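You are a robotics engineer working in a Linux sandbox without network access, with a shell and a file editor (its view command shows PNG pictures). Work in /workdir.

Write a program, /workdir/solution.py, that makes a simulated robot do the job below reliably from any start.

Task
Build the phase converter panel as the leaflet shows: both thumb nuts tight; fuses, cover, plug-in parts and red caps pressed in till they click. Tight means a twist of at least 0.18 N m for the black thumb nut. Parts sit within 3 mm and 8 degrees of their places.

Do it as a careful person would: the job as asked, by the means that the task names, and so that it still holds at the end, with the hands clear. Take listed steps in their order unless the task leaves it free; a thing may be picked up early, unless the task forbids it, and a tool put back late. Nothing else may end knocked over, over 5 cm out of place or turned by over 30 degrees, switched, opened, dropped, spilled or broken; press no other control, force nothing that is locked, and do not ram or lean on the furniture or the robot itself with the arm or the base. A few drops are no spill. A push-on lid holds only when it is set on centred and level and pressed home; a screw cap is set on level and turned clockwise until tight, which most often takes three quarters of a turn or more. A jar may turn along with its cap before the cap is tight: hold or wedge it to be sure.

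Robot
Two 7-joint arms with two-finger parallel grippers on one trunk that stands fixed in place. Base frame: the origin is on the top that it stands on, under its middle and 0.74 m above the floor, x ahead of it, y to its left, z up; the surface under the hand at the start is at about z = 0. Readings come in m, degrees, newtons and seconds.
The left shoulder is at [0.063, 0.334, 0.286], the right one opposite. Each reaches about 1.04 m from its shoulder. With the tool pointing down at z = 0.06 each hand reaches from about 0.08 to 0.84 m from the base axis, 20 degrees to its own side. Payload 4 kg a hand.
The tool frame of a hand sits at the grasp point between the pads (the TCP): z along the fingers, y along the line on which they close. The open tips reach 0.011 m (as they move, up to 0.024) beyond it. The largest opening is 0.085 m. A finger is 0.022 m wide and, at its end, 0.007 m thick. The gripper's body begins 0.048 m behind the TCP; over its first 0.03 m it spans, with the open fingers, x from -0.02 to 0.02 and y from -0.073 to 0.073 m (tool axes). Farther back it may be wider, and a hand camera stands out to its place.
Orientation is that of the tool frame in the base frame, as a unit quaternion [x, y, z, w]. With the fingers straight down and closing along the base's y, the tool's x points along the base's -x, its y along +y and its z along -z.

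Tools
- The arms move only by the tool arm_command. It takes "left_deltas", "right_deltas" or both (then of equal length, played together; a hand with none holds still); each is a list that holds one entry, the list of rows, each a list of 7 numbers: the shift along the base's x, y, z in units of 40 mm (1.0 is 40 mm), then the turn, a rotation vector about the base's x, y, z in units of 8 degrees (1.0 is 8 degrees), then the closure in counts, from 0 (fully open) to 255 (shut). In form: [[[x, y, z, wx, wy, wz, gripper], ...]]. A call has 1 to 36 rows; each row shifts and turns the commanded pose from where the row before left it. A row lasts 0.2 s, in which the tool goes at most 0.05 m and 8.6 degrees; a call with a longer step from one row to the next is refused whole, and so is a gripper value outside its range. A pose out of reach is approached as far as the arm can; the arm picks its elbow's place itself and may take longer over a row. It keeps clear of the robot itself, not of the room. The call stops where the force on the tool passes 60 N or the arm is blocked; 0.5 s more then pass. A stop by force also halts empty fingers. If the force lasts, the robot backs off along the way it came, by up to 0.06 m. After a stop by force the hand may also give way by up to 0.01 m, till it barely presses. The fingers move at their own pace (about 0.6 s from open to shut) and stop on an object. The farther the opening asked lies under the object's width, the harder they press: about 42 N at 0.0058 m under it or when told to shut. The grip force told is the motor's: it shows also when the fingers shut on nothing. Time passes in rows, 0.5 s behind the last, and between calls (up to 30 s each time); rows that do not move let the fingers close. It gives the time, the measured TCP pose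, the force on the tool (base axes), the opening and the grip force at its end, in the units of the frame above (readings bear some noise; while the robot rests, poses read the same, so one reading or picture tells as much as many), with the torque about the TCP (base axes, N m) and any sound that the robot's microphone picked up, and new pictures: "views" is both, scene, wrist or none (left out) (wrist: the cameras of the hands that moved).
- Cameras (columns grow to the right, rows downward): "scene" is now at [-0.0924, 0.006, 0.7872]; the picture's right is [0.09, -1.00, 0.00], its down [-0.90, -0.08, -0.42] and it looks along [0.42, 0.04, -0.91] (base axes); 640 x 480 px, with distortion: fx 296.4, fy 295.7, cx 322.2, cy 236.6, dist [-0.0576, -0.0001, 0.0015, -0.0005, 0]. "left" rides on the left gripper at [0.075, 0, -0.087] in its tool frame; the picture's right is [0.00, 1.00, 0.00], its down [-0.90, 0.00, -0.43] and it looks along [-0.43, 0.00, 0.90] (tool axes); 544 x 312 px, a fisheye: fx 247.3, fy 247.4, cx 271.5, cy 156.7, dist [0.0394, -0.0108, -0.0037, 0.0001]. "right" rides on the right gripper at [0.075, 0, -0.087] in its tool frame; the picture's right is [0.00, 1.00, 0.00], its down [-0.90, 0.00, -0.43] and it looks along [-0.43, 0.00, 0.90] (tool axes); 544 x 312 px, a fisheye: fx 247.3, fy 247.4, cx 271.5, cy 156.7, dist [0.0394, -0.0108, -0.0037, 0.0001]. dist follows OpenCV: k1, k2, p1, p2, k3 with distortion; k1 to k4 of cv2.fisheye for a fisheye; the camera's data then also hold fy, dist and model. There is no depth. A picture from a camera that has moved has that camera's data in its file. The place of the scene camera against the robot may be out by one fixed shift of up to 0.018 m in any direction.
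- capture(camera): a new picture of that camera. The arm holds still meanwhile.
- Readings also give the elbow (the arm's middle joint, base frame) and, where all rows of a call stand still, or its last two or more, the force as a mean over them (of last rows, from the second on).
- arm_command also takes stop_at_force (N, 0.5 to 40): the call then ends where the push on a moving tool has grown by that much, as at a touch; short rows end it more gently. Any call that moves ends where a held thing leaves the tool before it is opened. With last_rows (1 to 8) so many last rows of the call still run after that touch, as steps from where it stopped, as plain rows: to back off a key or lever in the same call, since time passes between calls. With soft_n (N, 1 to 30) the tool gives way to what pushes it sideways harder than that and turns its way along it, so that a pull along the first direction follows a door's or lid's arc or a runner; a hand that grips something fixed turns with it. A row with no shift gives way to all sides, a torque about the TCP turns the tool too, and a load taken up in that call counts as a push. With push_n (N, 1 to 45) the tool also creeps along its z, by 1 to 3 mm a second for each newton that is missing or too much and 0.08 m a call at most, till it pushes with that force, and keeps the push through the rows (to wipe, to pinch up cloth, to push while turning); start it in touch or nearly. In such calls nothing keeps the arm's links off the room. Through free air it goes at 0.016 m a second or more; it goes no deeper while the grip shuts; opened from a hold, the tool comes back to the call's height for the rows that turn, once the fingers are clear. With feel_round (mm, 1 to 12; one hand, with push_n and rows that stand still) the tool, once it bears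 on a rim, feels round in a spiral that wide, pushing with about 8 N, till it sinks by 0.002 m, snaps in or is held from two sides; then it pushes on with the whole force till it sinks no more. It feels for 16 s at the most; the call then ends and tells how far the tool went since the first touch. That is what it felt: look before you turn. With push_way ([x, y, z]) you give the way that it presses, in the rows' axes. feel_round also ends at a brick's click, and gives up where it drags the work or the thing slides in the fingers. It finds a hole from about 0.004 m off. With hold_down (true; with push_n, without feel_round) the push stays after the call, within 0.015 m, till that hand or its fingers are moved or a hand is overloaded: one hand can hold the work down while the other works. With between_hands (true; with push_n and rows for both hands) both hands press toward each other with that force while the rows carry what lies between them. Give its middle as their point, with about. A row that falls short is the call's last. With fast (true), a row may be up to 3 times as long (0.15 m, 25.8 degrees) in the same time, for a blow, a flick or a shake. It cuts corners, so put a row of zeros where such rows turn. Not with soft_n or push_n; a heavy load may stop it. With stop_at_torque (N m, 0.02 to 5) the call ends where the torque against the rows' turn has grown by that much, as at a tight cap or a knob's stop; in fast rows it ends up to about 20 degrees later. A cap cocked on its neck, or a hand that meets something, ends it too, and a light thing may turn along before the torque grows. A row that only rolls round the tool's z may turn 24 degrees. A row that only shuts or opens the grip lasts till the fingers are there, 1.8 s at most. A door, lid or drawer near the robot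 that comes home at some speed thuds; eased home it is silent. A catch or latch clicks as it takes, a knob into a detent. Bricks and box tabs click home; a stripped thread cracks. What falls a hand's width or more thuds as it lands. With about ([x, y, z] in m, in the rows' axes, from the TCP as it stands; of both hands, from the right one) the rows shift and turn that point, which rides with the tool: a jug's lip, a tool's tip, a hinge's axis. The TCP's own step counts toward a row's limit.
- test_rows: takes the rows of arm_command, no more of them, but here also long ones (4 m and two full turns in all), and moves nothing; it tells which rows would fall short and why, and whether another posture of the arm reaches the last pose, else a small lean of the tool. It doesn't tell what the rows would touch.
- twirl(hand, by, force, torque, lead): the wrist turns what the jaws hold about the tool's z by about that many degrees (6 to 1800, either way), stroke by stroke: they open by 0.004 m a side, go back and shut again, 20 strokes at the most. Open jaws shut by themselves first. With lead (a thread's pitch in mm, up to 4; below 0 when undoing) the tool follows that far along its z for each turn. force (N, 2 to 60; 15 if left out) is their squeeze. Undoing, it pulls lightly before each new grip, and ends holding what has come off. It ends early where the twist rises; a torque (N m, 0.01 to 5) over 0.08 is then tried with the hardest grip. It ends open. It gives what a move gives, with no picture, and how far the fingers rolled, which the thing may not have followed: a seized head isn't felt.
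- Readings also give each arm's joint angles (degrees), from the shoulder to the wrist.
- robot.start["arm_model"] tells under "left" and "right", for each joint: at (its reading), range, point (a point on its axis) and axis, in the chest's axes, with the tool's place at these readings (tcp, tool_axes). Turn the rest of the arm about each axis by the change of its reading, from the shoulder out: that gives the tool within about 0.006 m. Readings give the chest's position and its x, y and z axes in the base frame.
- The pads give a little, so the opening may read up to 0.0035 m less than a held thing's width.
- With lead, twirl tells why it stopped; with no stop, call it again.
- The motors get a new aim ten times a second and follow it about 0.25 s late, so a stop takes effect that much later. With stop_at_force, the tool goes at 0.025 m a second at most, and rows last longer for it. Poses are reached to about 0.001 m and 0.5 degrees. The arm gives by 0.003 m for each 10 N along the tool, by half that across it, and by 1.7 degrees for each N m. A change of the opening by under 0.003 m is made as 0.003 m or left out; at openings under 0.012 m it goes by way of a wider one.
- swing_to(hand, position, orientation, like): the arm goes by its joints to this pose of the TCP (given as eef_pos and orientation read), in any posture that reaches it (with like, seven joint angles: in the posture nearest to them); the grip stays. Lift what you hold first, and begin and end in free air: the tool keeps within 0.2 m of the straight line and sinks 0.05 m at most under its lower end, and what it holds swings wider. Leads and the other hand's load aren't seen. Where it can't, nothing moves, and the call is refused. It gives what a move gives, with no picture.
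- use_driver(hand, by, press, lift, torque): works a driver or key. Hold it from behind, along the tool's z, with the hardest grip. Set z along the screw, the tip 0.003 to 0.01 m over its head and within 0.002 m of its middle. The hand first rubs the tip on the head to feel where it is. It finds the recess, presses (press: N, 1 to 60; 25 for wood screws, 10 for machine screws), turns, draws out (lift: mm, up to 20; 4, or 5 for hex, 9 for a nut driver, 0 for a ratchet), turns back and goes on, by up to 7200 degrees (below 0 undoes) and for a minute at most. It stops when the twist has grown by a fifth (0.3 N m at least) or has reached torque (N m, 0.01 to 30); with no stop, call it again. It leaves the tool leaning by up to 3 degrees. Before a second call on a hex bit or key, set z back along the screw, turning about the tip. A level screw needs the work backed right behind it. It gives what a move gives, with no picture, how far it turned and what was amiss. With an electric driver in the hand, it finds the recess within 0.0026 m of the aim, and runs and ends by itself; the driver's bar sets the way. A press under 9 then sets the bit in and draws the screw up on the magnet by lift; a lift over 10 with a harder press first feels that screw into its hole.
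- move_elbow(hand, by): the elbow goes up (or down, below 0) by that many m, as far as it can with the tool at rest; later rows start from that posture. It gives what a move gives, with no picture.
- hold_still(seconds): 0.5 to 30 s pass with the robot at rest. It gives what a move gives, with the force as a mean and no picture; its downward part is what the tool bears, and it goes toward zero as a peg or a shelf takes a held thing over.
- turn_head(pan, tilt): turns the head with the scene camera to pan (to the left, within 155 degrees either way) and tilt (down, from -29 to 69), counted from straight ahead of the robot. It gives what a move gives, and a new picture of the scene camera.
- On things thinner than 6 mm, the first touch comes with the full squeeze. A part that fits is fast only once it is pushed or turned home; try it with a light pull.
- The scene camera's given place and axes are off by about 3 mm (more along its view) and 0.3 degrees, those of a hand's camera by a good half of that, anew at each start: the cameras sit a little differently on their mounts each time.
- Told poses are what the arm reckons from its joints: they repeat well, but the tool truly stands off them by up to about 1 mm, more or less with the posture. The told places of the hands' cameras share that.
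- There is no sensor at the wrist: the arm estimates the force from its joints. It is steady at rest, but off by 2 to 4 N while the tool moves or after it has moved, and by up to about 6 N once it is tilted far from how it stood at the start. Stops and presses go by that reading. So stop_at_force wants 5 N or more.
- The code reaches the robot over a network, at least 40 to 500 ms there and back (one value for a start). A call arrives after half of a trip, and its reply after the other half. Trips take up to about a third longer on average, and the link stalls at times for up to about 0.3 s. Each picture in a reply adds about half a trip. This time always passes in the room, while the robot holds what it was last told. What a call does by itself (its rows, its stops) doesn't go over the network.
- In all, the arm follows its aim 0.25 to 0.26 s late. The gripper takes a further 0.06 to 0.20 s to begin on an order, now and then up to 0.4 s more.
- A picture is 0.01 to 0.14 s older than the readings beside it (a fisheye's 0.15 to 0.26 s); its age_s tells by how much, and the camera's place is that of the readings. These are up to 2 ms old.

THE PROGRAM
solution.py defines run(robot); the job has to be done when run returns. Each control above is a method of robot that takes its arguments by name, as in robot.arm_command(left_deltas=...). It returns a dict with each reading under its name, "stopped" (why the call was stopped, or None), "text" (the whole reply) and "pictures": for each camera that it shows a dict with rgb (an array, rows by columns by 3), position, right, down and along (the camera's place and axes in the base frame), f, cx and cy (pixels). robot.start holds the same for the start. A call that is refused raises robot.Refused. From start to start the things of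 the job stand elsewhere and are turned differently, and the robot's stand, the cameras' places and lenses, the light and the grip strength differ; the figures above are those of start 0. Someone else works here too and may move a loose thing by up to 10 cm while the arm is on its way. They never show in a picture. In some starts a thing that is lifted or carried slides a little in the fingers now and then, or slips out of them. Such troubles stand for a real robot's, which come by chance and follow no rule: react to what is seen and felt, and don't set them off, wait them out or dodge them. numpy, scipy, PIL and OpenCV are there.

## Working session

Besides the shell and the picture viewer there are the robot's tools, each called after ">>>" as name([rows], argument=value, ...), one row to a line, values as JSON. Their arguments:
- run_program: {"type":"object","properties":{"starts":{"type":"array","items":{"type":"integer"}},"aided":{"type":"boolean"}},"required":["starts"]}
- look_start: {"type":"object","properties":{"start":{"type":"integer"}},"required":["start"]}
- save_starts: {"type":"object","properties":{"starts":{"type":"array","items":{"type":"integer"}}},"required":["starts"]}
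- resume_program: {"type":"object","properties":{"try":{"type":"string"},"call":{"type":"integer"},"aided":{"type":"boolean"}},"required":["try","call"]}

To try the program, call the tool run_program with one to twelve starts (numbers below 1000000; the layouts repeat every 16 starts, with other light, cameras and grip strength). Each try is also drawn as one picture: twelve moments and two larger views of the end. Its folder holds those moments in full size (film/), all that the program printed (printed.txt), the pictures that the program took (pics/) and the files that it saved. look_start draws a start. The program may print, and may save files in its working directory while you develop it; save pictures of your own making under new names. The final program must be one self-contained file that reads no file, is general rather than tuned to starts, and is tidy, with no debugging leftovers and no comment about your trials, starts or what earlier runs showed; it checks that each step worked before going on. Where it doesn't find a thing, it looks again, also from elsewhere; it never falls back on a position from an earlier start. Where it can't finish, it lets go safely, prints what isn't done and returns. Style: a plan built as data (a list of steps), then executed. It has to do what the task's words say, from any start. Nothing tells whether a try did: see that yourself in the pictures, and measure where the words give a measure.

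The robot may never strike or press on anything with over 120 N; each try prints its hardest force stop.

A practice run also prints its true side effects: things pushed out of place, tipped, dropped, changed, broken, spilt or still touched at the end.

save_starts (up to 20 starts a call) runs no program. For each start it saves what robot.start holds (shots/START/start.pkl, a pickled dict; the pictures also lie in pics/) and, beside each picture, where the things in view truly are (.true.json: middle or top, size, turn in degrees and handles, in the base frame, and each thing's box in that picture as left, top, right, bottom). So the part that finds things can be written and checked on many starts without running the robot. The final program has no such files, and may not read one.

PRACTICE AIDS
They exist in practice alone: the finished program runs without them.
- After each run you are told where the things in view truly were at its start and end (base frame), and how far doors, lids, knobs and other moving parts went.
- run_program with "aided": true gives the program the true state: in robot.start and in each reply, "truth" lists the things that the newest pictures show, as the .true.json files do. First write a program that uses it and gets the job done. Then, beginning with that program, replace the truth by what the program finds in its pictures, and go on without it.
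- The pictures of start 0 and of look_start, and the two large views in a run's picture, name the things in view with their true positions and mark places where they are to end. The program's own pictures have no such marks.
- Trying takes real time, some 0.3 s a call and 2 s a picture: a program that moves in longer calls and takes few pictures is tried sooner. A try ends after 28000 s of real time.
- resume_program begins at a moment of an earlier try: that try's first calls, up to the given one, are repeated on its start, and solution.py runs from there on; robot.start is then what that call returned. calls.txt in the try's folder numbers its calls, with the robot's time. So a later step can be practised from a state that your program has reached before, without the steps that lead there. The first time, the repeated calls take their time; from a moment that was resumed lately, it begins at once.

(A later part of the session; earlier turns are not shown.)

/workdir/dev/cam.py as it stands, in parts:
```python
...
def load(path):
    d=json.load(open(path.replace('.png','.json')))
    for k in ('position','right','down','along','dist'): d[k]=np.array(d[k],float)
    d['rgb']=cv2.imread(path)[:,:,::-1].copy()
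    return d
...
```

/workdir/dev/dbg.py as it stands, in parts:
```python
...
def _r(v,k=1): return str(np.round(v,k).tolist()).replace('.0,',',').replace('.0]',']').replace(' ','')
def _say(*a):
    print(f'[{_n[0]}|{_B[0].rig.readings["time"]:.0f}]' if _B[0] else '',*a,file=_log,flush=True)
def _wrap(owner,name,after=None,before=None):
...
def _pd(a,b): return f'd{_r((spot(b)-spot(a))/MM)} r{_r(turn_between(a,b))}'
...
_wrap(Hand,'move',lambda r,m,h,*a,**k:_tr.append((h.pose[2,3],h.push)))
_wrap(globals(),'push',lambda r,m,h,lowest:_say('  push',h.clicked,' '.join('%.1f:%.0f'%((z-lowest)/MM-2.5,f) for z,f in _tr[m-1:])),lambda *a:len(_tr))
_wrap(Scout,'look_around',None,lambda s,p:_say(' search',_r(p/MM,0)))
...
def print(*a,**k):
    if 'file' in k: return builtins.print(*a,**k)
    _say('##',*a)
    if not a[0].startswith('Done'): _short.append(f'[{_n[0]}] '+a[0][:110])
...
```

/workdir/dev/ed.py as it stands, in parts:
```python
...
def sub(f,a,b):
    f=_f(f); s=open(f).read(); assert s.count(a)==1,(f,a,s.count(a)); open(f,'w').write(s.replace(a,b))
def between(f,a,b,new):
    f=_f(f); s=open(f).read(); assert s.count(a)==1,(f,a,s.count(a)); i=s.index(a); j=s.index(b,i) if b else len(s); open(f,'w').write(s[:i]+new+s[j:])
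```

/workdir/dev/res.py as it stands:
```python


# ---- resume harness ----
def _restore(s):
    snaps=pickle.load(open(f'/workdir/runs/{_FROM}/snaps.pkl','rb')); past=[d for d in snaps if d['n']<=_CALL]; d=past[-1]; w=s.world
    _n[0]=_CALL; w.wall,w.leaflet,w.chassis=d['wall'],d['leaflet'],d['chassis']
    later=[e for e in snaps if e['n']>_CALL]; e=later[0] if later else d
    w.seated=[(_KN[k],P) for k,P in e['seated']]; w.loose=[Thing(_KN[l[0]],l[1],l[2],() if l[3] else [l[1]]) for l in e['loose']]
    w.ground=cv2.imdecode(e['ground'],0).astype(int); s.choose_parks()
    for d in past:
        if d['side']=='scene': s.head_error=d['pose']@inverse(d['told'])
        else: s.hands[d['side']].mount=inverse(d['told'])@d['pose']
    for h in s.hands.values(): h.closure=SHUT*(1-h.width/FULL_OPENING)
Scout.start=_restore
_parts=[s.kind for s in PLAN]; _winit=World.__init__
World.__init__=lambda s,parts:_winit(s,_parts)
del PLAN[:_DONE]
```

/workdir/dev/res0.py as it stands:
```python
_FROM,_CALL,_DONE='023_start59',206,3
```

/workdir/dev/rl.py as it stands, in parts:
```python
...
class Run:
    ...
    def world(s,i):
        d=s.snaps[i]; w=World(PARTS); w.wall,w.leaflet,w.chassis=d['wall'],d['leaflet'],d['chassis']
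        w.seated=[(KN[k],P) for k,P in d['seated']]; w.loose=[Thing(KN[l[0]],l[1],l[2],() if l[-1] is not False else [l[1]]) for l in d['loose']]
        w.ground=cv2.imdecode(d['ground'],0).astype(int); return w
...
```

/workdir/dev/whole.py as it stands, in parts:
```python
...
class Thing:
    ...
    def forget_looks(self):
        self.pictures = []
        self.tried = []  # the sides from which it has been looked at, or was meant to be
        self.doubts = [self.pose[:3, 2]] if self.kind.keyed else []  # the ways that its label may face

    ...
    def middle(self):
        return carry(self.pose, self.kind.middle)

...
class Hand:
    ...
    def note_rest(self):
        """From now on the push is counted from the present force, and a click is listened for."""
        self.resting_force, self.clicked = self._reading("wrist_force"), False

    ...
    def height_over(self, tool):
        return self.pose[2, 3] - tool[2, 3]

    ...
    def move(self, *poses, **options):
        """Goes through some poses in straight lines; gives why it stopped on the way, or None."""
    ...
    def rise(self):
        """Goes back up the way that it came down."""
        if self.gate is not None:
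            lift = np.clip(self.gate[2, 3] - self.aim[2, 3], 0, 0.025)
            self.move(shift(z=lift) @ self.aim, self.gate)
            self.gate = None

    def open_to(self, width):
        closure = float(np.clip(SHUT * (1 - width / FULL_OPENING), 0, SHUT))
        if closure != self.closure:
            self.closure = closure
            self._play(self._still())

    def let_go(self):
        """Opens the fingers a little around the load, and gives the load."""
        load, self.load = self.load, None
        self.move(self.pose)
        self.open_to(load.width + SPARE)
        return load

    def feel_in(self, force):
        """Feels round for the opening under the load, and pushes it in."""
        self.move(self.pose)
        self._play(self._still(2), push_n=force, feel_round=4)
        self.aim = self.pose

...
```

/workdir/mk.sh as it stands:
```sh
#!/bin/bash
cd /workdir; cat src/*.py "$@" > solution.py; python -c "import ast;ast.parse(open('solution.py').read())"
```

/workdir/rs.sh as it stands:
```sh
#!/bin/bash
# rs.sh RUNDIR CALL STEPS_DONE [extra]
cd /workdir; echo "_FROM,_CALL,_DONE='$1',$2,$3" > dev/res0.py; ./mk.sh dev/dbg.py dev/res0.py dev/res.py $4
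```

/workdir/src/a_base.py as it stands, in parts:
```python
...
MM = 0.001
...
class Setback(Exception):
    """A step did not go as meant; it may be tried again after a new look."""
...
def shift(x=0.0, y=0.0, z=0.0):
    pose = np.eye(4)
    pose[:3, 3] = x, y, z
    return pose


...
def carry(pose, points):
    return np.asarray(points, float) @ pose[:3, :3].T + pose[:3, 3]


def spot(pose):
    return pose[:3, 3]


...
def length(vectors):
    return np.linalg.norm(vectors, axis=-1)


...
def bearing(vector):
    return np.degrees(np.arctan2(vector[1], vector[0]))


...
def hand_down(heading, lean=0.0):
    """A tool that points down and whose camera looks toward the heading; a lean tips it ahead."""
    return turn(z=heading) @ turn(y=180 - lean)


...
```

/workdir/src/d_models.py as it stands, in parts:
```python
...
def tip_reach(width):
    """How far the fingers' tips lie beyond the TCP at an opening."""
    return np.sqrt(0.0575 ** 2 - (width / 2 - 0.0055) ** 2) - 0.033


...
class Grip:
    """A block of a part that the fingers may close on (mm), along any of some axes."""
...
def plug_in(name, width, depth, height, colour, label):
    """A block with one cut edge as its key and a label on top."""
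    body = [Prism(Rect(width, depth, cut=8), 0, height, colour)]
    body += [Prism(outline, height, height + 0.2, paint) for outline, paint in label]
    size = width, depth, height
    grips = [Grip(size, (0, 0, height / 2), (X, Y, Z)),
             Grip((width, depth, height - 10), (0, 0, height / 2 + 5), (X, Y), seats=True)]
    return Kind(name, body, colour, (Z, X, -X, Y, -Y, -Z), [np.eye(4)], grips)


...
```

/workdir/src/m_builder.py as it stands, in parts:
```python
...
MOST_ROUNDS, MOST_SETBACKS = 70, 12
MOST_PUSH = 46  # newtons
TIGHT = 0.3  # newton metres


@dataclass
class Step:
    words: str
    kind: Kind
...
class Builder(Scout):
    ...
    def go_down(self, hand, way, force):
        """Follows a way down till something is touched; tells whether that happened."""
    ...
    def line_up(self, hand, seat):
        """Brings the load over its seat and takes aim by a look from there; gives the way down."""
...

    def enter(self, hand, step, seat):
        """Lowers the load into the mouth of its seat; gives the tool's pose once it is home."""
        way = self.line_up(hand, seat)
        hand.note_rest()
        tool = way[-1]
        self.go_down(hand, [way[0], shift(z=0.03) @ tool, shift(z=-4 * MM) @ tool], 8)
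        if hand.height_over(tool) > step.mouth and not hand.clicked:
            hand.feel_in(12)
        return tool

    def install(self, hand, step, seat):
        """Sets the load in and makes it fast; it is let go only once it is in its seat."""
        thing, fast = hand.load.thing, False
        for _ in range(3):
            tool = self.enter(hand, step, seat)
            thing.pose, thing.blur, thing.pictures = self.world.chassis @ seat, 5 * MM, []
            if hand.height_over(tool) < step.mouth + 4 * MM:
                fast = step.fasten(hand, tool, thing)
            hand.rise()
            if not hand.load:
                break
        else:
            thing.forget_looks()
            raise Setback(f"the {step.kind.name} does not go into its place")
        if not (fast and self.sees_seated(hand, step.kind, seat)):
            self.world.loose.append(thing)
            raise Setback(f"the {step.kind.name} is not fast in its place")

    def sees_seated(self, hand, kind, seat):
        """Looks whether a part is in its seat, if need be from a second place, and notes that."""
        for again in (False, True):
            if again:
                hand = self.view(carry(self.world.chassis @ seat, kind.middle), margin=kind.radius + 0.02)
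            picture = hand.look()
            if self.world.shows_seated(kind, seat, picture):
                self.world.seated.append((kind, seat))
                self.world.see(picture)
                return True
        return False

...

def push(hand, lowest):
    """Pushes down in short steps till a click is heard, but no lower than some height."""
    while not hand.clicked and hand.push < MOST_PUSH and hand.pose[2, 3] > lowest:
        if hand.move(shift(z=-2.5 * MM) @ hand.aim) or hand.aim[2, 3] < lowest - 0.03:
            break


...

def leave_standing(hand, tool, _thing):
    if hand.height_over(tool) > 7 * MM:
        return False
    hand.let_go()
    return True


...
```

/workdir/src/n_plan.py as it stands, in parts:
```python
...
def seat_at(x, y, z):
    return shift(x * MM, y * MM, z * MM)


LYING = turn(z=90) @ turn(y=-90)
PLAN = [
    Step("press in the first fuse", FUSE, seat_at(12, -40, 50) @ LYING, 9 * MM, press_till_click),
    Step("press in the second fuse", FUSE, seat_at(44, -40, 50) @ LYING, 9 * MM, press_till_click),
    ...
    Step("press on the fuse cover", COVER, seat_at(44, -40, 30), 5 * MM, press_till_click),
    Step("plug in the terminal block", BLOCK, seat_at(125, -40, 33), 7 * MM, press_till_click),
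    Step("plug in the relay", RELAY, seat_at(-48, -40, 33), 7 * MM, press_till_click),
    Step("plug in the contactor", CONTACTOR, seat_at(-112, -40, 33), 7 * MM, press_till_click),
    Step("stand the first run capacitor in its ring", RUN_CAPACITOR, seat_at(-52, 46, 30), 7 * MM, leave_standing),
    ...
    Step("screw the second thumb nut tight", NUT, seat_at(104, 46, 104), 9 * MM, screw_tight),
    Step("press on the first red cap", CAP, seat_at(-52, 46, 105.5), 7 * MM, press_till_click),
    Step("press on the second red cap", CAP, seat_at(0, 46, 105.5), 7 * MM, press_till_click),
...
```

```bash
cd /workdir; sed -n '519,527p' runs/027_start110/calls.txt | cut -c1-400; ls runs/027_start110/pics | awk -F_ '$1>=515 && $1<=535' | head -20; cat dev/rl.py; cat dev/show.sh
```

```text
519 1216.8 s swing_to
520 1217.6 s arm_command
521 1217.9 s test_rows
522 1218.8 s arm_command
523 1221.3 s arm_command
524 1222.2 s arm_command
525 1247.0 s twirl
526 1248.6 s arm_command
527 1251.3 s swing_to
515_left.json
515_left.png
525_left.json
525_left.png
532_left.json
532_left.png
"""replay helpers: pictures of a run with their snapshots"""
from lib import *
KN={k.name:k for k in (FUSE,COVER,BLOCK,RELAY,CONTACTOR,RUN_CAPACITOR,START_CAPACITOR,STRAP,NUT,CAP)}
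class Run:
    def __init__(s,n,st='*'):
        s.dir=sorted(glob.glob(f'/workdir/runs/{int(n):03d}_start{st}'))[0]; s.start=int(s.dir.split('start')[-1])
        s.snaps=pickle.load(open(s.dir+'/snaps.pkl','rb'))
        s.files=sorted([f for f in glob.glob(s.dir+'/pics/*.png') if not os.path.basename(f).startswith('000_')],key=lambda f:int(os.path.basename(f).split('_')[0]))
        assert len(s.files)==len(s.snaps),(len(s.files),len(s.snaps))
    def at(s,n): return min(range(len(s.snaps)),key=lambda i:abs(s.snaps[i]['n']-n))
    def pic(s,i,load=True):
        d=s.snaps[i]; p=Picture(cam.load(s.files[i]),balls=d['balls']); p.pose=d['pose']; p.told=d['told']; p.n=d['n']; p.side=d['side']
        if d['tool'] is not None:
            p.tool=d['tool']; p.hands=[(hand_shadow(d['width']),p.tool)]
            if d['load'] and load: p.hands.append((KN[d['load'][0]].body,p.tool@d['load'][1]))
        return p
    def world(s,i):
        d=s.snaps[i]; w=World(PARTS); w.wall,w.leaflet,w.chassis=d['wall'],d['leaflet'],d['chassis']
        w.seated=[(KN[k],P) for k,P in d['seated']]; w.loose=[Thing(KN[l[0]],l[1],l[2],() if l[-1] is not False else [l[1]]) for l in d['loose']]
        w.ground=cv2.imdecode(d['ground'],0).astype(int); return w
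def raw(p,k=1,flip=True):
    im=cv2.resize(p.rgb,None,fx=k,fy=k,interpolation=cv2.INTER_CUBIC).clip(0,255).astype(np.uint8)
    return np.ascontiguousarray(im[::-1,::-1]) if p.fisheye and flip else im
def label(im,t):
    cv2.putText(im,str(t),(4,14),0,0.5,(255,255,0),1,cv2.LINE_AA); return im
def crop(p,c,half=70,k=3):
    u,v=p.project(np.array(c,float)); M=np.array([[k,0,k*(half-u)],[0,k,k*(half-v)]],float)
    im=cv2.warpAffine(p.rgb,M,(int(2*half*k),)*2,flags=cv2.INTER_CUBIC).clip(0,255).astype(np.uint8)
    return np.ascontiguousarray(im[::-1,::-1]) if p.fisheye else im
class FakeRobot:
    Refused=Exception
def builder(R,i):
    d=R.snaps[i]; st={}
    for s,q in d['postures'].items():
        T=arm_at(s,q)[0]; st.update({s+'_eef_pos':spot(T),s+'_orientation':Rotation.from_matrix(T[:3,:3]).as_quat(),s+'_joint angles':q*JOINT_SIGNS[s],s+'_width':.085,s+'_wrist_force':[0,0,0]})
    r=FakeRobot(); r.start=st; b=Builder(r,PARTS); b.world=R.world(i); b.choose_parks(); return b
#!/bin/bash
# compact summary of a run's log
for d in /workdir/runs/$1*; do echo "--- $(basename $d)"; awk '/^\[.*== /{split($1,a,/[\[\|\]]/); printf "%s%s:%s@%s", (n++?" ":""), substr($(NF-1),1,4), a[2], a[3]} END{print ""}' $d/log.txt; grep "## [TS]\|REFUSED\|FEEL\|Traceback\|seated False" $d/log.txt | cut -c1-130 | head -${2:-25}; done
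```

```bash
cd /workdir; rm -rf src_bak9; cp -r src src_bak9; cat dev/ed.py; cd dev; python - <<'E'
from ed import *
f='m_builder.py'
sub(f,'''MOST_PUSH = 46  # newtons
TIGHT = 0.3  # newton metres
''','''MOST_PUSH = 46  # newtons
TIGHT = 0.3  # newton metres

# The arm gives like a spring, and strikes when a part suddenly yields.  So the push times the way
# that is left may be only so large (N m): through the fingers' grip, and with their bare tips.
MOST_WORK_HELD, MOST_WORK_BARE = 0.15, 0.08
''')
between(f,'''    def enter(self, hand, step, seat):''','''    def sees_seated(''','''    def enter(self, hand, step, seat):
        """Lowers the load into the mouth of its seat; gives the tool's pose at the seat, or None if it missed."""
        way = self.line_up(hand, seat)
        hand.note_rest()
        tool = way[-1]
        if not self.go_down(hand, [way[0], shift(z=0.03) @ tool, shift(z=0.014) @ tool], 8):
            hand.move(shift(z=-4 * MM) @ tool, stop_at_force=8)
        if not hand.clicked and length((spot(hand.pose) - spot(tool))[:2]) > 3 * MM:
            return None
        if not hand.clicked and hand.height_over(tool) > step.mouth:
            hand.feel_in(12)
        return tool if hand.height_over(tool) < step.mouth + 4 * MM else None

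    def install(self, hand, step, seat):
        """Sets the load in and makes it fast; it is let go only once it is in its seat."""
        thing, fast = hand.load.thing, False
        for _ in range(3):
            tool = self.enter(hand, step, seat)
            thing.pose, thing.blur, thing.pictures = self.world.chassis @ seat, 5 * MM, []
            if tool is not None:
                fast = step.fasten(hand, tool, thing)
            hand.rise()
            if not hand.load:
                break
        else:
            thing.forget_looks()
            raise Setback(f"the {step.kind.name} does not go into its place")
        if not (fast and self.sees_seated(hand, step.kind, seat)):
            self.world.loose.append(thing)
            raise Setback(f"the {step.kind.name} is not fast in its place")

''')
between(f,'''def push(hand, lowest):''','''def leave_standing(''','''def push(hand, home, most_work):
    """Pushes down toward a pose in short steps, till a click is heard or the push is as hard as it may be."""
    while not hand.clicked and hand.push < MOST_PUSH and hand.aim[2, 3] > home[2, 3] - 0.03:
        left = hand.height_over(home)
        if left < -2.5 * MM or hand.push * left > most_work or hand.move(shift(z=-2 * MM) @ hand.aim):
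            break


def press_till_click(hand, tool, thing):
    """Presses the load home; should it slide in the fingers, their tips press on its top."""
    push(hand, tool, MOST_WORK_HELD)
    if not hand.clicked and hand.height_over(tool) > 2 * MM:
        hand.feel_in(20)
        push(hand, tool, MOST_WORK_HELD)
    if not hand.clicked and hand.height_over(tool) > 3 * MM:
        return False
    hand.let_go()
    if not hand.clicked:
        top = carry(thing.pose, thing.kind.points)[:, 2].max() + tip_reach(0)
        tool = shift(*thing.middle[:2], top) @ hand_down(bearing(-tool[:3, 0]))
        hand.move(shift(z=0.03) @ hand.aim, shift(z=0.022) @ tool)
        hand.open_to(0)
        hand.move(shift(z=-3 * MM) @ tool, stop_at_force=8)
        push(hand, tool, MOST_WORK_BARE)
    return hand.clicked or hand.push > MOST_PUSH and hand.height_over(tool) < 1.5 * MM


''')
sub('d_models.py',"Grip((width, depth, height - 10), (0, 0, height / 2 + 5), (X, Y), seats=True)]","Grip((width, depth, height - 13), (0, 0, height / 2 + 6.5), (X, Y), seats=True)]")
s=open('/workdir/src/n_plan.py').read()
s=s.replace('@ LYING, 9 * MM','@ LYING, 5.8 * MM').replace('seat_at(125, -40, 33), 7 * MM','seat_at(125, -40, 33), 4 * MM').replace('seat_at(-48, -40, 33), 7 * MM','seat_at(-48, -40, 33), 5 * MM').replace('seat_at(-112, -40, 33), 7 * MM','seat_at(-112, -40, 33), 5 * MM').replace('105.5), 7 * MM','105.5), 5 * MM')
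open('/workdir/src/n_plan.py','w').write(s)
s=open('dbg.py').read()
s=s.replace("lambda r,m,h,lowest:_say('  push',h.clicked,' '.join('%.1f:%.0f'%((z-lowest)/MM-2.5,f)","lambda r,m,h,home,w:_say('  push',h.clicked,' '.join('%.1f:%.0f'%((z-home[2,3])/MM,f)")
s+='''_wrap(Builder,'enter',lambda r,m,s,h,*a:_say('  entered',r is not None and _pd(r,h.pose),_r(h.posture,0)))
_wrap(Hand,'move',lambda r,m,h,*a,**k:k.get('stop_at_force')==8 and len(a)==1 and _say('  touch',bool(r),_pd(a[0],h.pose),_r(h.posture,0)))
'''
open('dbg.py','w').write(s)
E
cd ..; grep -n "mouth" src/*.py; sed -n 10,30p src/n_plan.py
```

```text
def _f(f): return '/workdir/src/'+(f if f.endswith('.py') else f+'.py')
def sub(f,a,b):
    f=_f(f); s=open(f).read(); assert s.count(a)==1,(f,a,s.count(a)); open(f,'w').write(s.replace(a,b))
def between(f,a,b,new):
    f=_f(f); s=open(f).read(); assert s.count(a)==1,(f,a,s.count(a)); i=s.index(a); j=s.index(b,i) if b else len(s); open(f,'w').write(s[:i]+new+s[j:])
src/m_builder.py:19:    mouth: float  # a part that comes to rest higher than this over its seat has missed the opening
src/m_builder.py:234:        """Lowers the load into the mouth of its seat; gives the tool's pose at the seat, or None if it missed."""
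src/m_builder.py:242:        if not hand.clicked and hand.height_over(tool) > step.mouth:
src/m_builder.py:244:        return tool if hand.height_over(tool) < step.mouth + 4 * MM else None

PLAN = [
    Step("press in the first fuse", FUSE, seat_at(12, -40, 50) @ LYING, 5.8 * MM, press_till_click),
    Step("press in the second fuse", FUSE, seat_at(44, -40, 50) @ LYING, 5.8 * MM, press_till_click),
    Step("press in the third fuse", FUSE, seat_at(76, -40, 50) @ LYING, 5.8 * MM, press_till_click),
    Step("press on the fuse cover", COVER, seat_at(44, -40, 30), 5 * MM, press_till_click),
    Step("plug in the terminal block", BLOCK, seat_at(125, -40, 33), 4 * MM, press_till_click),
    Step("plug in the relay", RELAY, seat_at(-48, -40, 33), 5 * MM, press_till_click),
    Step("plug in the contactor", CONTACTOR, seat_at(-112, -40, 33), 5 * MM, press_till_click),
    Step("stand the first run capacitor in its ring", RUN_CAPACITOR, seat_at(-52, 46, 30), 7 * MM, leave_standing),
    Step("stand the start capacitor in its ring", START_CAPACITOR, seat_at(0, 46, 30), 7 * MM, leave_standing),
    Step("stand the second run capacitor in its ring", RUN_CAPACITOR, seat_at(52, 46, 30), 7 * MM, leave_standing),
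    Step("lay the strap over the capacitors", STRAP, seat_at(0, 46, 96), 7 * MM, leave_standing),
    Step("screw the first thumb nut tight", NUT, seat_at(-104, 46, 104), 9 * MM, screw_tight),
    Step("screw the second thumb nut tight", NUT, seat_at(104, 46, 104), 9 * MM, screw_tight),
    Step("press on the first red cap", CAP, seat_at(-52, 46, 105.5), 5 * MM, press_till_click),
    Step("press on the second red cap", CAP, seat_at(0, 46, 105.5), 5 * MM, press_till_click),
    Step("press on the third red cap", CAP, seat_at(52, 46, 105.5), 5 * MM, press_till_click),
]
```

```bash
cd /workdir; sed -n '/first fuse/,/second fuse/p' runs/023_start59/log.txt | cut -c1-170 | head -30; grep "==" runs/027_start75/log.txt runs/027_start110/log.txt| cut -c1-100; ./rs.sh 027_start110 508 12; echo "del PLAN[1:]" >> solution.py
```

```text
[24|100] == press in the first fuse 74s
[24|100]  plan fuse ('right', 0, '0.6', 'seat') 0.3s
[24|100]  travel right [404,-310,126] lean 0 q [3,20,0,121,-0,39,51] cost 0.6
[26|109]   measure True fuse [402,-309,7] up[1, 0, 0] z132 moved [0,0,0] best 0.91/40 of 5 doubts 0 [('cartridge fu', '[1,0,-0]', 0)]
[26|109]  plan fuse ('right', 0, '0.6', 'seat') 0.3s
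[30|117]   down False d[-0.2,0.3,-0.4] r[0.2,-0.1,-0.1] F 1.0
[32|120]   took 13.7 14.0
[32|120]  travel right [211,-74,156] lean 0 q [59,12,0,126,0,42,-120] cost 0.2
[32|120]    path ['[59,8,-0,123,0,49,-120]', '[59,12,0,126,0,42,-120]'] 0.2s
[36|132]   in hand 0.21 0.63/29 d[-0.5,0.3,-0.5] r[0,-0,0.3]
[36|132]   chassis 0.78/1037 d[0.2,0.2,0] r[-0,0,0]
[39|138]    ! arm_command stopped in row 3 (right hand): TOUCH None 
[39|138]   down True d[-0.6,0.1,10.7] r[0.1,-0.1,-0] F -0.1
[49|150]   push False 6.7:-0 6.7:5 6.5:13 5.6:16 3.8:19 1.8:20 1.4:26 1.3:33 1.3:41 1.3:46 -4.2:40
[54|156]    ! arm_command stopped in row 2 (right hand): TOUCH None 
[62|165]   push False 4.4:-0 4.2:4 3.9:12 3.7:17 3.7:23 3.6:31 3.6:36 3.6:44 3.5:49
[63|166] ## Trying again: the fuse is not fast in its place.
[63|166]  plan fuse ('right', 0, '2.7', 'seat') 0.3s
[63|166]  travel right [211,-74,126] lean 0 q [59,16,0,129,0,36,-120] cost 2.7
[66|170]   measure True fuse [213,-73,50] up[1, 0, 0] z-0 moved [1.8,0.2,-0.1] best 0.76/60 of 1 doubts 0 [('cartridge fu', '[-3,0,3]', 9)]
[66|170]  plan fuse ('right', 0, '4.0', 'seat') 0.3s
[70|176]   down False d[0.3,0.2,0.2] r[0.2,0.2,-0.2] F 1.1
[73|181]   took 13.7 14.0
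[73|181]  travel right [211,-74,156] lean 0 q [59,12,0,126,0,42,-120] cost 0.2
[75|183]   in hand 0.12 0.78/28 d[0.9,0.3,-3.5] r[0.1,6.8,0.3]
[75|183]   chassis 0.78/1033 d[0.3,-0.1,0] r[-0,0,0]
[78|189]    ! arm_command stopped in row 3 (right hand): TOUCH None 
[78|189]   down True d[0.9,0,7.4] r[0.1,0.1,-0.1] F -8.3
[84|196]    ! arm_command None snap 
[84|196]   push True 3.4:-8 3.4:-0 3.4:6 2.4:10 2.2:17 2.1:22 0.7:26
runs/027_start75/log.txt:[23|91] == press in the first fuse 86s
runs/027_start75/log.txt:[46|135] == press in the second fuse 136s
runs/027_start75/log.txt:[102|267] == press in the third fuse 264s
runs/027_start75/log.txt:[160|394] == press on the fuse cover 399s
runs/027_start75/log.txt:[210|492] == plug in the terminal block 497s
runs/027_start75/log.txt:[300|659] == plug in the relay 675s
runs/027_start75/log.txt:[369|796] == plug in the contactor 829s
runs/027_start75/log.txt:[448|949] == stand the first run capacitor in its ring 990s
runs/027_start75/log.txt:[467|985] == stand the start capacitor in its ring 1033s
runs/027_start75/log.txt:[486|1018] == stand the second run capacitor in its ring 1071s
runs/027_start75/log.txt:[505|1048] == lay the strap over the capacitors 1105s
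runs/027_start75/log.txt:[524|1076] == screw the first thumb nut tight 1138s
runs/027_start75/log.txt:[552|1306] == screw the second thumb nut tight 1521s
runs/027_start75/log.txt:[580|1544] == press on the first red cap 1917s
runs/027_start75/log.txt:[606|1578] == press on the second red cap 1964s
runs/027_start75/log.txt:[632|1640] == press on the third red cap 2052s
runs/027_start110/log.txt:[27|79] == press in the first fuse 80s
runs/027_start110/log.txt:[49|117] == press in the second fuse 126s
runs/027_start110/log.txt:[75|168] == press in the third fuse 185s
runs/027_start110/log.txt:[99|207] == press on the fuse cover 231s
runs/027_start110/log.txt:[156|335] == plug in the terminal block 383s
runs/027_start110/log.txt:[227|478] == plug in the relay 542s
runs/027_start110/log.txt:[292|617] == plug in the contactor 701s
runs/027_start110/log.txt:[389|798] == stand the first run capacitor in its ring 879s
runs/027_start110/log.txt:[407|830] == stand the start capacitor in its ring 913s
runs/027_start110/log.txt:[426|859] == stand the second run capacitor in its ring 943s
runs/027_start110/log.txt:[461|921] == lay the strap over the capacitors 1006s
runs/027_start110/log.txt:[480|964] == screw the first thumb nut tight 1052s
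runs/027_start110/log.txt:[508|1189] == screw the second thumb nut tight 1416s
runs/027_start110/log.txt:[696|1846] == press on the first red cap 2120s
runs/027_start110/log.txt:[722|1901] == press on the second red cap 2181s
runs/027_start110/log.txt:[762|1975] == press on the third red cap 2273s
```

>>> resume_program(try="027_start110", call=508, aided=true)

```text
start 110: the program ran to its end; ended at 1431 s after 31 calls; force stops 0; side effects: none; picture: runs/028_start110/film.png
truly, at the start (base frame, m): panel chassis middle [0.372, 0.35, 0.056], turned -75.0 degrees; run capacitor middle [0.558, 0.224, 0.044], turned -58.0 degrees; start capacitor middle [0.475, 0.618, 0.044], turned -25.0 degrees; run capacitor middle [0.82, 0.354, 0.044], turned 42.0 degrees; brown clamp strap middle [0.602, 0.56, 0.016], turned -134.0 degrees; red terminal cap middle [0.829, 0.429, 0.009], turned -62.0 degrees; red terminal cap middle [0.747, 0.529, 0.009], turned -154.0 degrees; red terminal cap middle [0.61, 0.292, 0.009], turned 71.0 degrees; black thumb nut middle [0.161, 0.022, 0.008], turned 45.0 degrees; black thumb nut middle [0.377, -0.069, 0.008], turned 8.0 degrees; white contactor middle [0.329, 0.094, 0.022], turned 22.0 degrees; blue start relay middle [0.432, 0.06, 0.017], turned 61.0 degrees; green terminal block middle [0.426, -0.14, 0.01], turned 155.0 degrees; cartridge fuse middle [0.51, 0.149, 0.007], turned -40.0 degrees; cartridge fuse middle [0.115, 0.193, 0.007], turned -125.0 degrees; cartridge fuse middle [0.241, -0.053, 0.007], turned -138.0 degrees
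truly, at the end (base frame, m): panel chassis middle [0.372, 0.35, 0.056], turned -75.0 degrees; run capacitor middle [0.403, 0.412, 0.074], turned -116.0 degrees; start capacitor middle [0.416, 0.362, 0.074], turned -25.0 degrees; run capacitor middle [0.43, 0.312, 0.074], turned 39.0 degrees; brown clamp strap middle [0.416, 0.362, 0.1], turned 105.0 degrees; red terminal cap middle [0.829, 0.429, 0.009], turned -62.0 degrees; red terminal cap middle [0.747, 0.529, 0.009], turned -154.0 degrees; red terminal cap middle [0.61, 0.292, 0.009], turned 71.0 degrees; black thumb nut middle [0.389, 0.462, 0.112], turned 149.0 degrees; black thumb nut middle [0.443, 0.262, 0.112], turned 177.0 degrees; white contactor middle [0.206, -0.09, 0.022], turned 34.0 degrees; blue start relay middle [0.321, 0.387, 0.057], turned -74.0 degrees; green terminal block middle [0.366, 0.219, 0.047], turned -75.0 degrees; orange fuse cover middle [0.351, 0.285, 0.067], turned 105.0 degrees; folding rule middle [0.332, -0.361, 0.017], turned 53.0 degrees
seated 13, 3 pictures, 1458s real, cpu 3s
```

```bash
cd /workdir; cat runs/028_start110/log.txt | cut -c1-200; ls runs/027_start110; python - <<'E'
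import pickle
S=pickle.load(open('/workdir/runs/027_start110/snaps.pkl','rb'))
for d in S:
    if d['n']>140 and d['n']<530:
        print(d['n'],[(t['name'][:15],[round(x,3) for x in t['centre']],t['tilt']) for t in d['truth'] or [] if 'cover' in t['name'] or 'contactor' in t['name']])
E
```

```text
[508|1189] == screw the second thumb nut tight 1068s
[508|1189]  plan thumb nut ('left', 0, '0.0', 'seat') 0.3s
[508|1189]  travel right [248,-262,380] lean 0 q [20,-16,0,106,0,90,90] cost 0.0
[509|1191]  travel left [377,-69,127] lean 0 q [-52,37,0,89,0,54,22] cost 0.0
[512|1198]   see +white con [205,-90,22] up[1, 0, 0] z-62
[512|1198]   measure True thumb nut [376,-68,8] up[0, 0, 1] z178 moved [-0.5,0.5,0] best 0.74/66 of 1 doubts 0 [('black thumb ', '[1,-1,-0]', 0)]
[512|1198]  plan thumb nut ('left', 0, '0.0', 'seat') 0.2s
[516|1206]   down False d[0,-0.1,-0.3] r[0.2,0.3,0.1] F 2.6
[518|1208]   took 26.0 25.2
[518|1208]  travel left [444,261,176] lean 0 q [-10,20,0,109,-0,51,-145] cost 0.0
[521|1219]   in hand 0.74 0.79/58 d[-0.4,0.2,-0.3] r[-0,0.1,-0]
[521|1219]   chassis 0.62/159 d[-0.5,0.4,-0] r[0,0,-0]
[524|1222]   down False d[-0.1,-0,-0] r[0.1,0,-0.2] F 0.9
[525|1224]    ! arm_command stopped in row 1 (left hand): TOUCHi None 
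[525|1224]   touch True d[0.1,-0.2,11] r[0.1,0,-0.2] [-12,24,2,112,-2,44,-143]
[525|1224]   entered d[0.1,-0.2,7] r[0.1,0,-0.2] [-12,24,2,112,-2,44,-143]
[527|1274]   twirl False d[0.4,-0.5,-1.1] r[0.9,0.4,179.8] 720.0 [9,27,-25,111,15,46,21] z 136.1 w 38.0
[529|1325]   twirl False d[0.1,-0.4,-1.5] r[0.3,0.8,179.6] 720.0 [33,43,-67,111,47,59,170] z 129.6 w 37.6
[531|1385]   twirl False d[0,-0.1,-0.6] r[-0.7,0.2,0] 720.0 [33,44,-68,111,47,60,170] z 131.4 w 38.0
[533|1408]    ! twirl the twist at the wrist rose to the torque asked for None 
[533|1408]   twirl True d[-0.1,-0.4,-0.2] r[0.2,0.2,154.8] 18.0 [10,27,-27,112,17,45,44] z 132.0 w 38.0
[535|1421]    ! twirl the twist at the wrist rose to the torque asked for None 
[535|1421]   twirl True d[0.1,-0.3,0] r[-0.1,0.1,-3.4] 1.0 [10,27,-28,112,18,45,47] z 131.9 w 38.0
[537|1422]   seated True 0.73/80 d[0.3,-0,1.5] r[-0.4,-0.1,-0] chassis 0.65/154 d[-0.8,-0.3,-0] r[0,-0,0.2]
[537|1422] ## Done: screw the second thumb nut tight.
[537|1422]  travel left [116,645,380] lean 0 q [80,1,-0,92,0,87,-90] cost 0.0
calls.txt
film
film.png
log.txt
pics
printed.txt
snaps.pkl
solution.py
147 [('white contactor', [0.329, 0.094, 0.022], 90)]
156 [('white contactor', [0.329, 0.094, 0.022], 90)]
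160 [('white contactor', [0.329, 0.094, 0.022], 90)]
164 [('white contactor', [0.329, 0.094, 0.022], 90)]
174 [('white contactor', [0.329, 0.094, 0.022], 90)]
184 [('white contactor', [0.329, 0.094, 0.022], 90)]
195 [('white contactor', [0.329, 0.094, 0.022], 90)]
205 [('white contactor', [0.329, 0.094, 0.022], 90)]
213 [('white contactor', [0.329, 0.094, 0.022], 90)]
227 [('white contactor', [0.329, 0.094, 0.022], 90)]
230 [('white contactor', [0.329, 0.094, 0.022], 90)]
238 [('white contactor', [0.329, 0.094, 0.022], 90)]
250 [('white contactor', [0.329, 0.094, 0.022], 90)]
261 [('white contactor', [0.329, 0.094, 0.022], 90)]
270 [('white contactor', [0.329, 0.094, 0.022], 90)]
278 [('white contactor', [0.329, 0.094, 0.022], 90)]
292 [('white contactor', [0.329, 0.094, 0.022], 90)]
295 [('white contactor', [0.329, 0.094, 0.022], 90)]
297 [('white contactor', [0.329, 0.094, 0.022], 90)]
307 [('white contactor', [0.332, -0.003, 0.128], 0)]
316 [('white contactor', [0.26, -0.046, 0.028], 0)]
326 [('white contactor', [0.291, -0.02, 0.022], 90)]
328 [('white contactor', [0.291, -0.02, 0.022], 90)]
330 [('white contactor', [0.291, -0.02, 0.022], 90)]
341 [('white contactor', [0.332, -0.004, 0.127], 0)]
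350 [('white contactor', [0.26, -0.046, 0.028], 0)]
360 [('white contactor', [0.262, -0.05, 0.028], 0)]
362 [('white contactor', [0.262, -0.05, 0.028], 0)]
364 [('white contactor', [0.262, -0.05, 0.028], 0)]
374 [('white contactor', [0.305, 0.448, 0.157], 0)]
389 [('white contactor', [0.304, 0.447, 0.061], 0)]
392 [('white contactor', [0.304, 0.447, 0.061], 0)]
400 [('white contactor', [0.304, 0.447, 0.061], 0)]
407 [('white contactor', [0.304, 0.447, 0.061], 0)]
410 [('white contactor', [0.304, 0.447, 0.061], 0)]
419 [('white contactor', [0.304, 0.447, 0.061], 0)]
426 [('white contactor', [0.304, 0.447, 0.061], 0)]
429 [('white contactor', [0.304, 0.447, 0.061], 0)]
437 [('white contactor', [0.304, 0.447, 0.061], 0)]
446 [('white contactor', [0.304, 0.447, 0.061], 0)]
454 [('white contactor', [0.304, 0.447, 0.061], 0)]
461 [('white contactor', [0.304, 0.447, 0.061], 0)]
464 [('white contactor', [0.304, 0.447, 0.061], 0)]
473 [('white contactor', [0.304, 0.447, 0.061], 0)]
480 [('white contactor', [0.304, 0.447, 0.061], 0)]
484 [('white contactor', [0.304, 0.447, 0.061], 0)]
493 [('white contactor', [0.304, 0.447, 0.061], 0)]
508 [('white contactor', [0.303, 0.448, 0.061], 0)]
511 [('white contactor', [0.303, 0.448, 0.061], 0)]
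520 [('white contactor', [0.303, 0.448, 0.061], 0)]
529 [('white contactor', [0.304, 0.447, 0.061], 0)]
```

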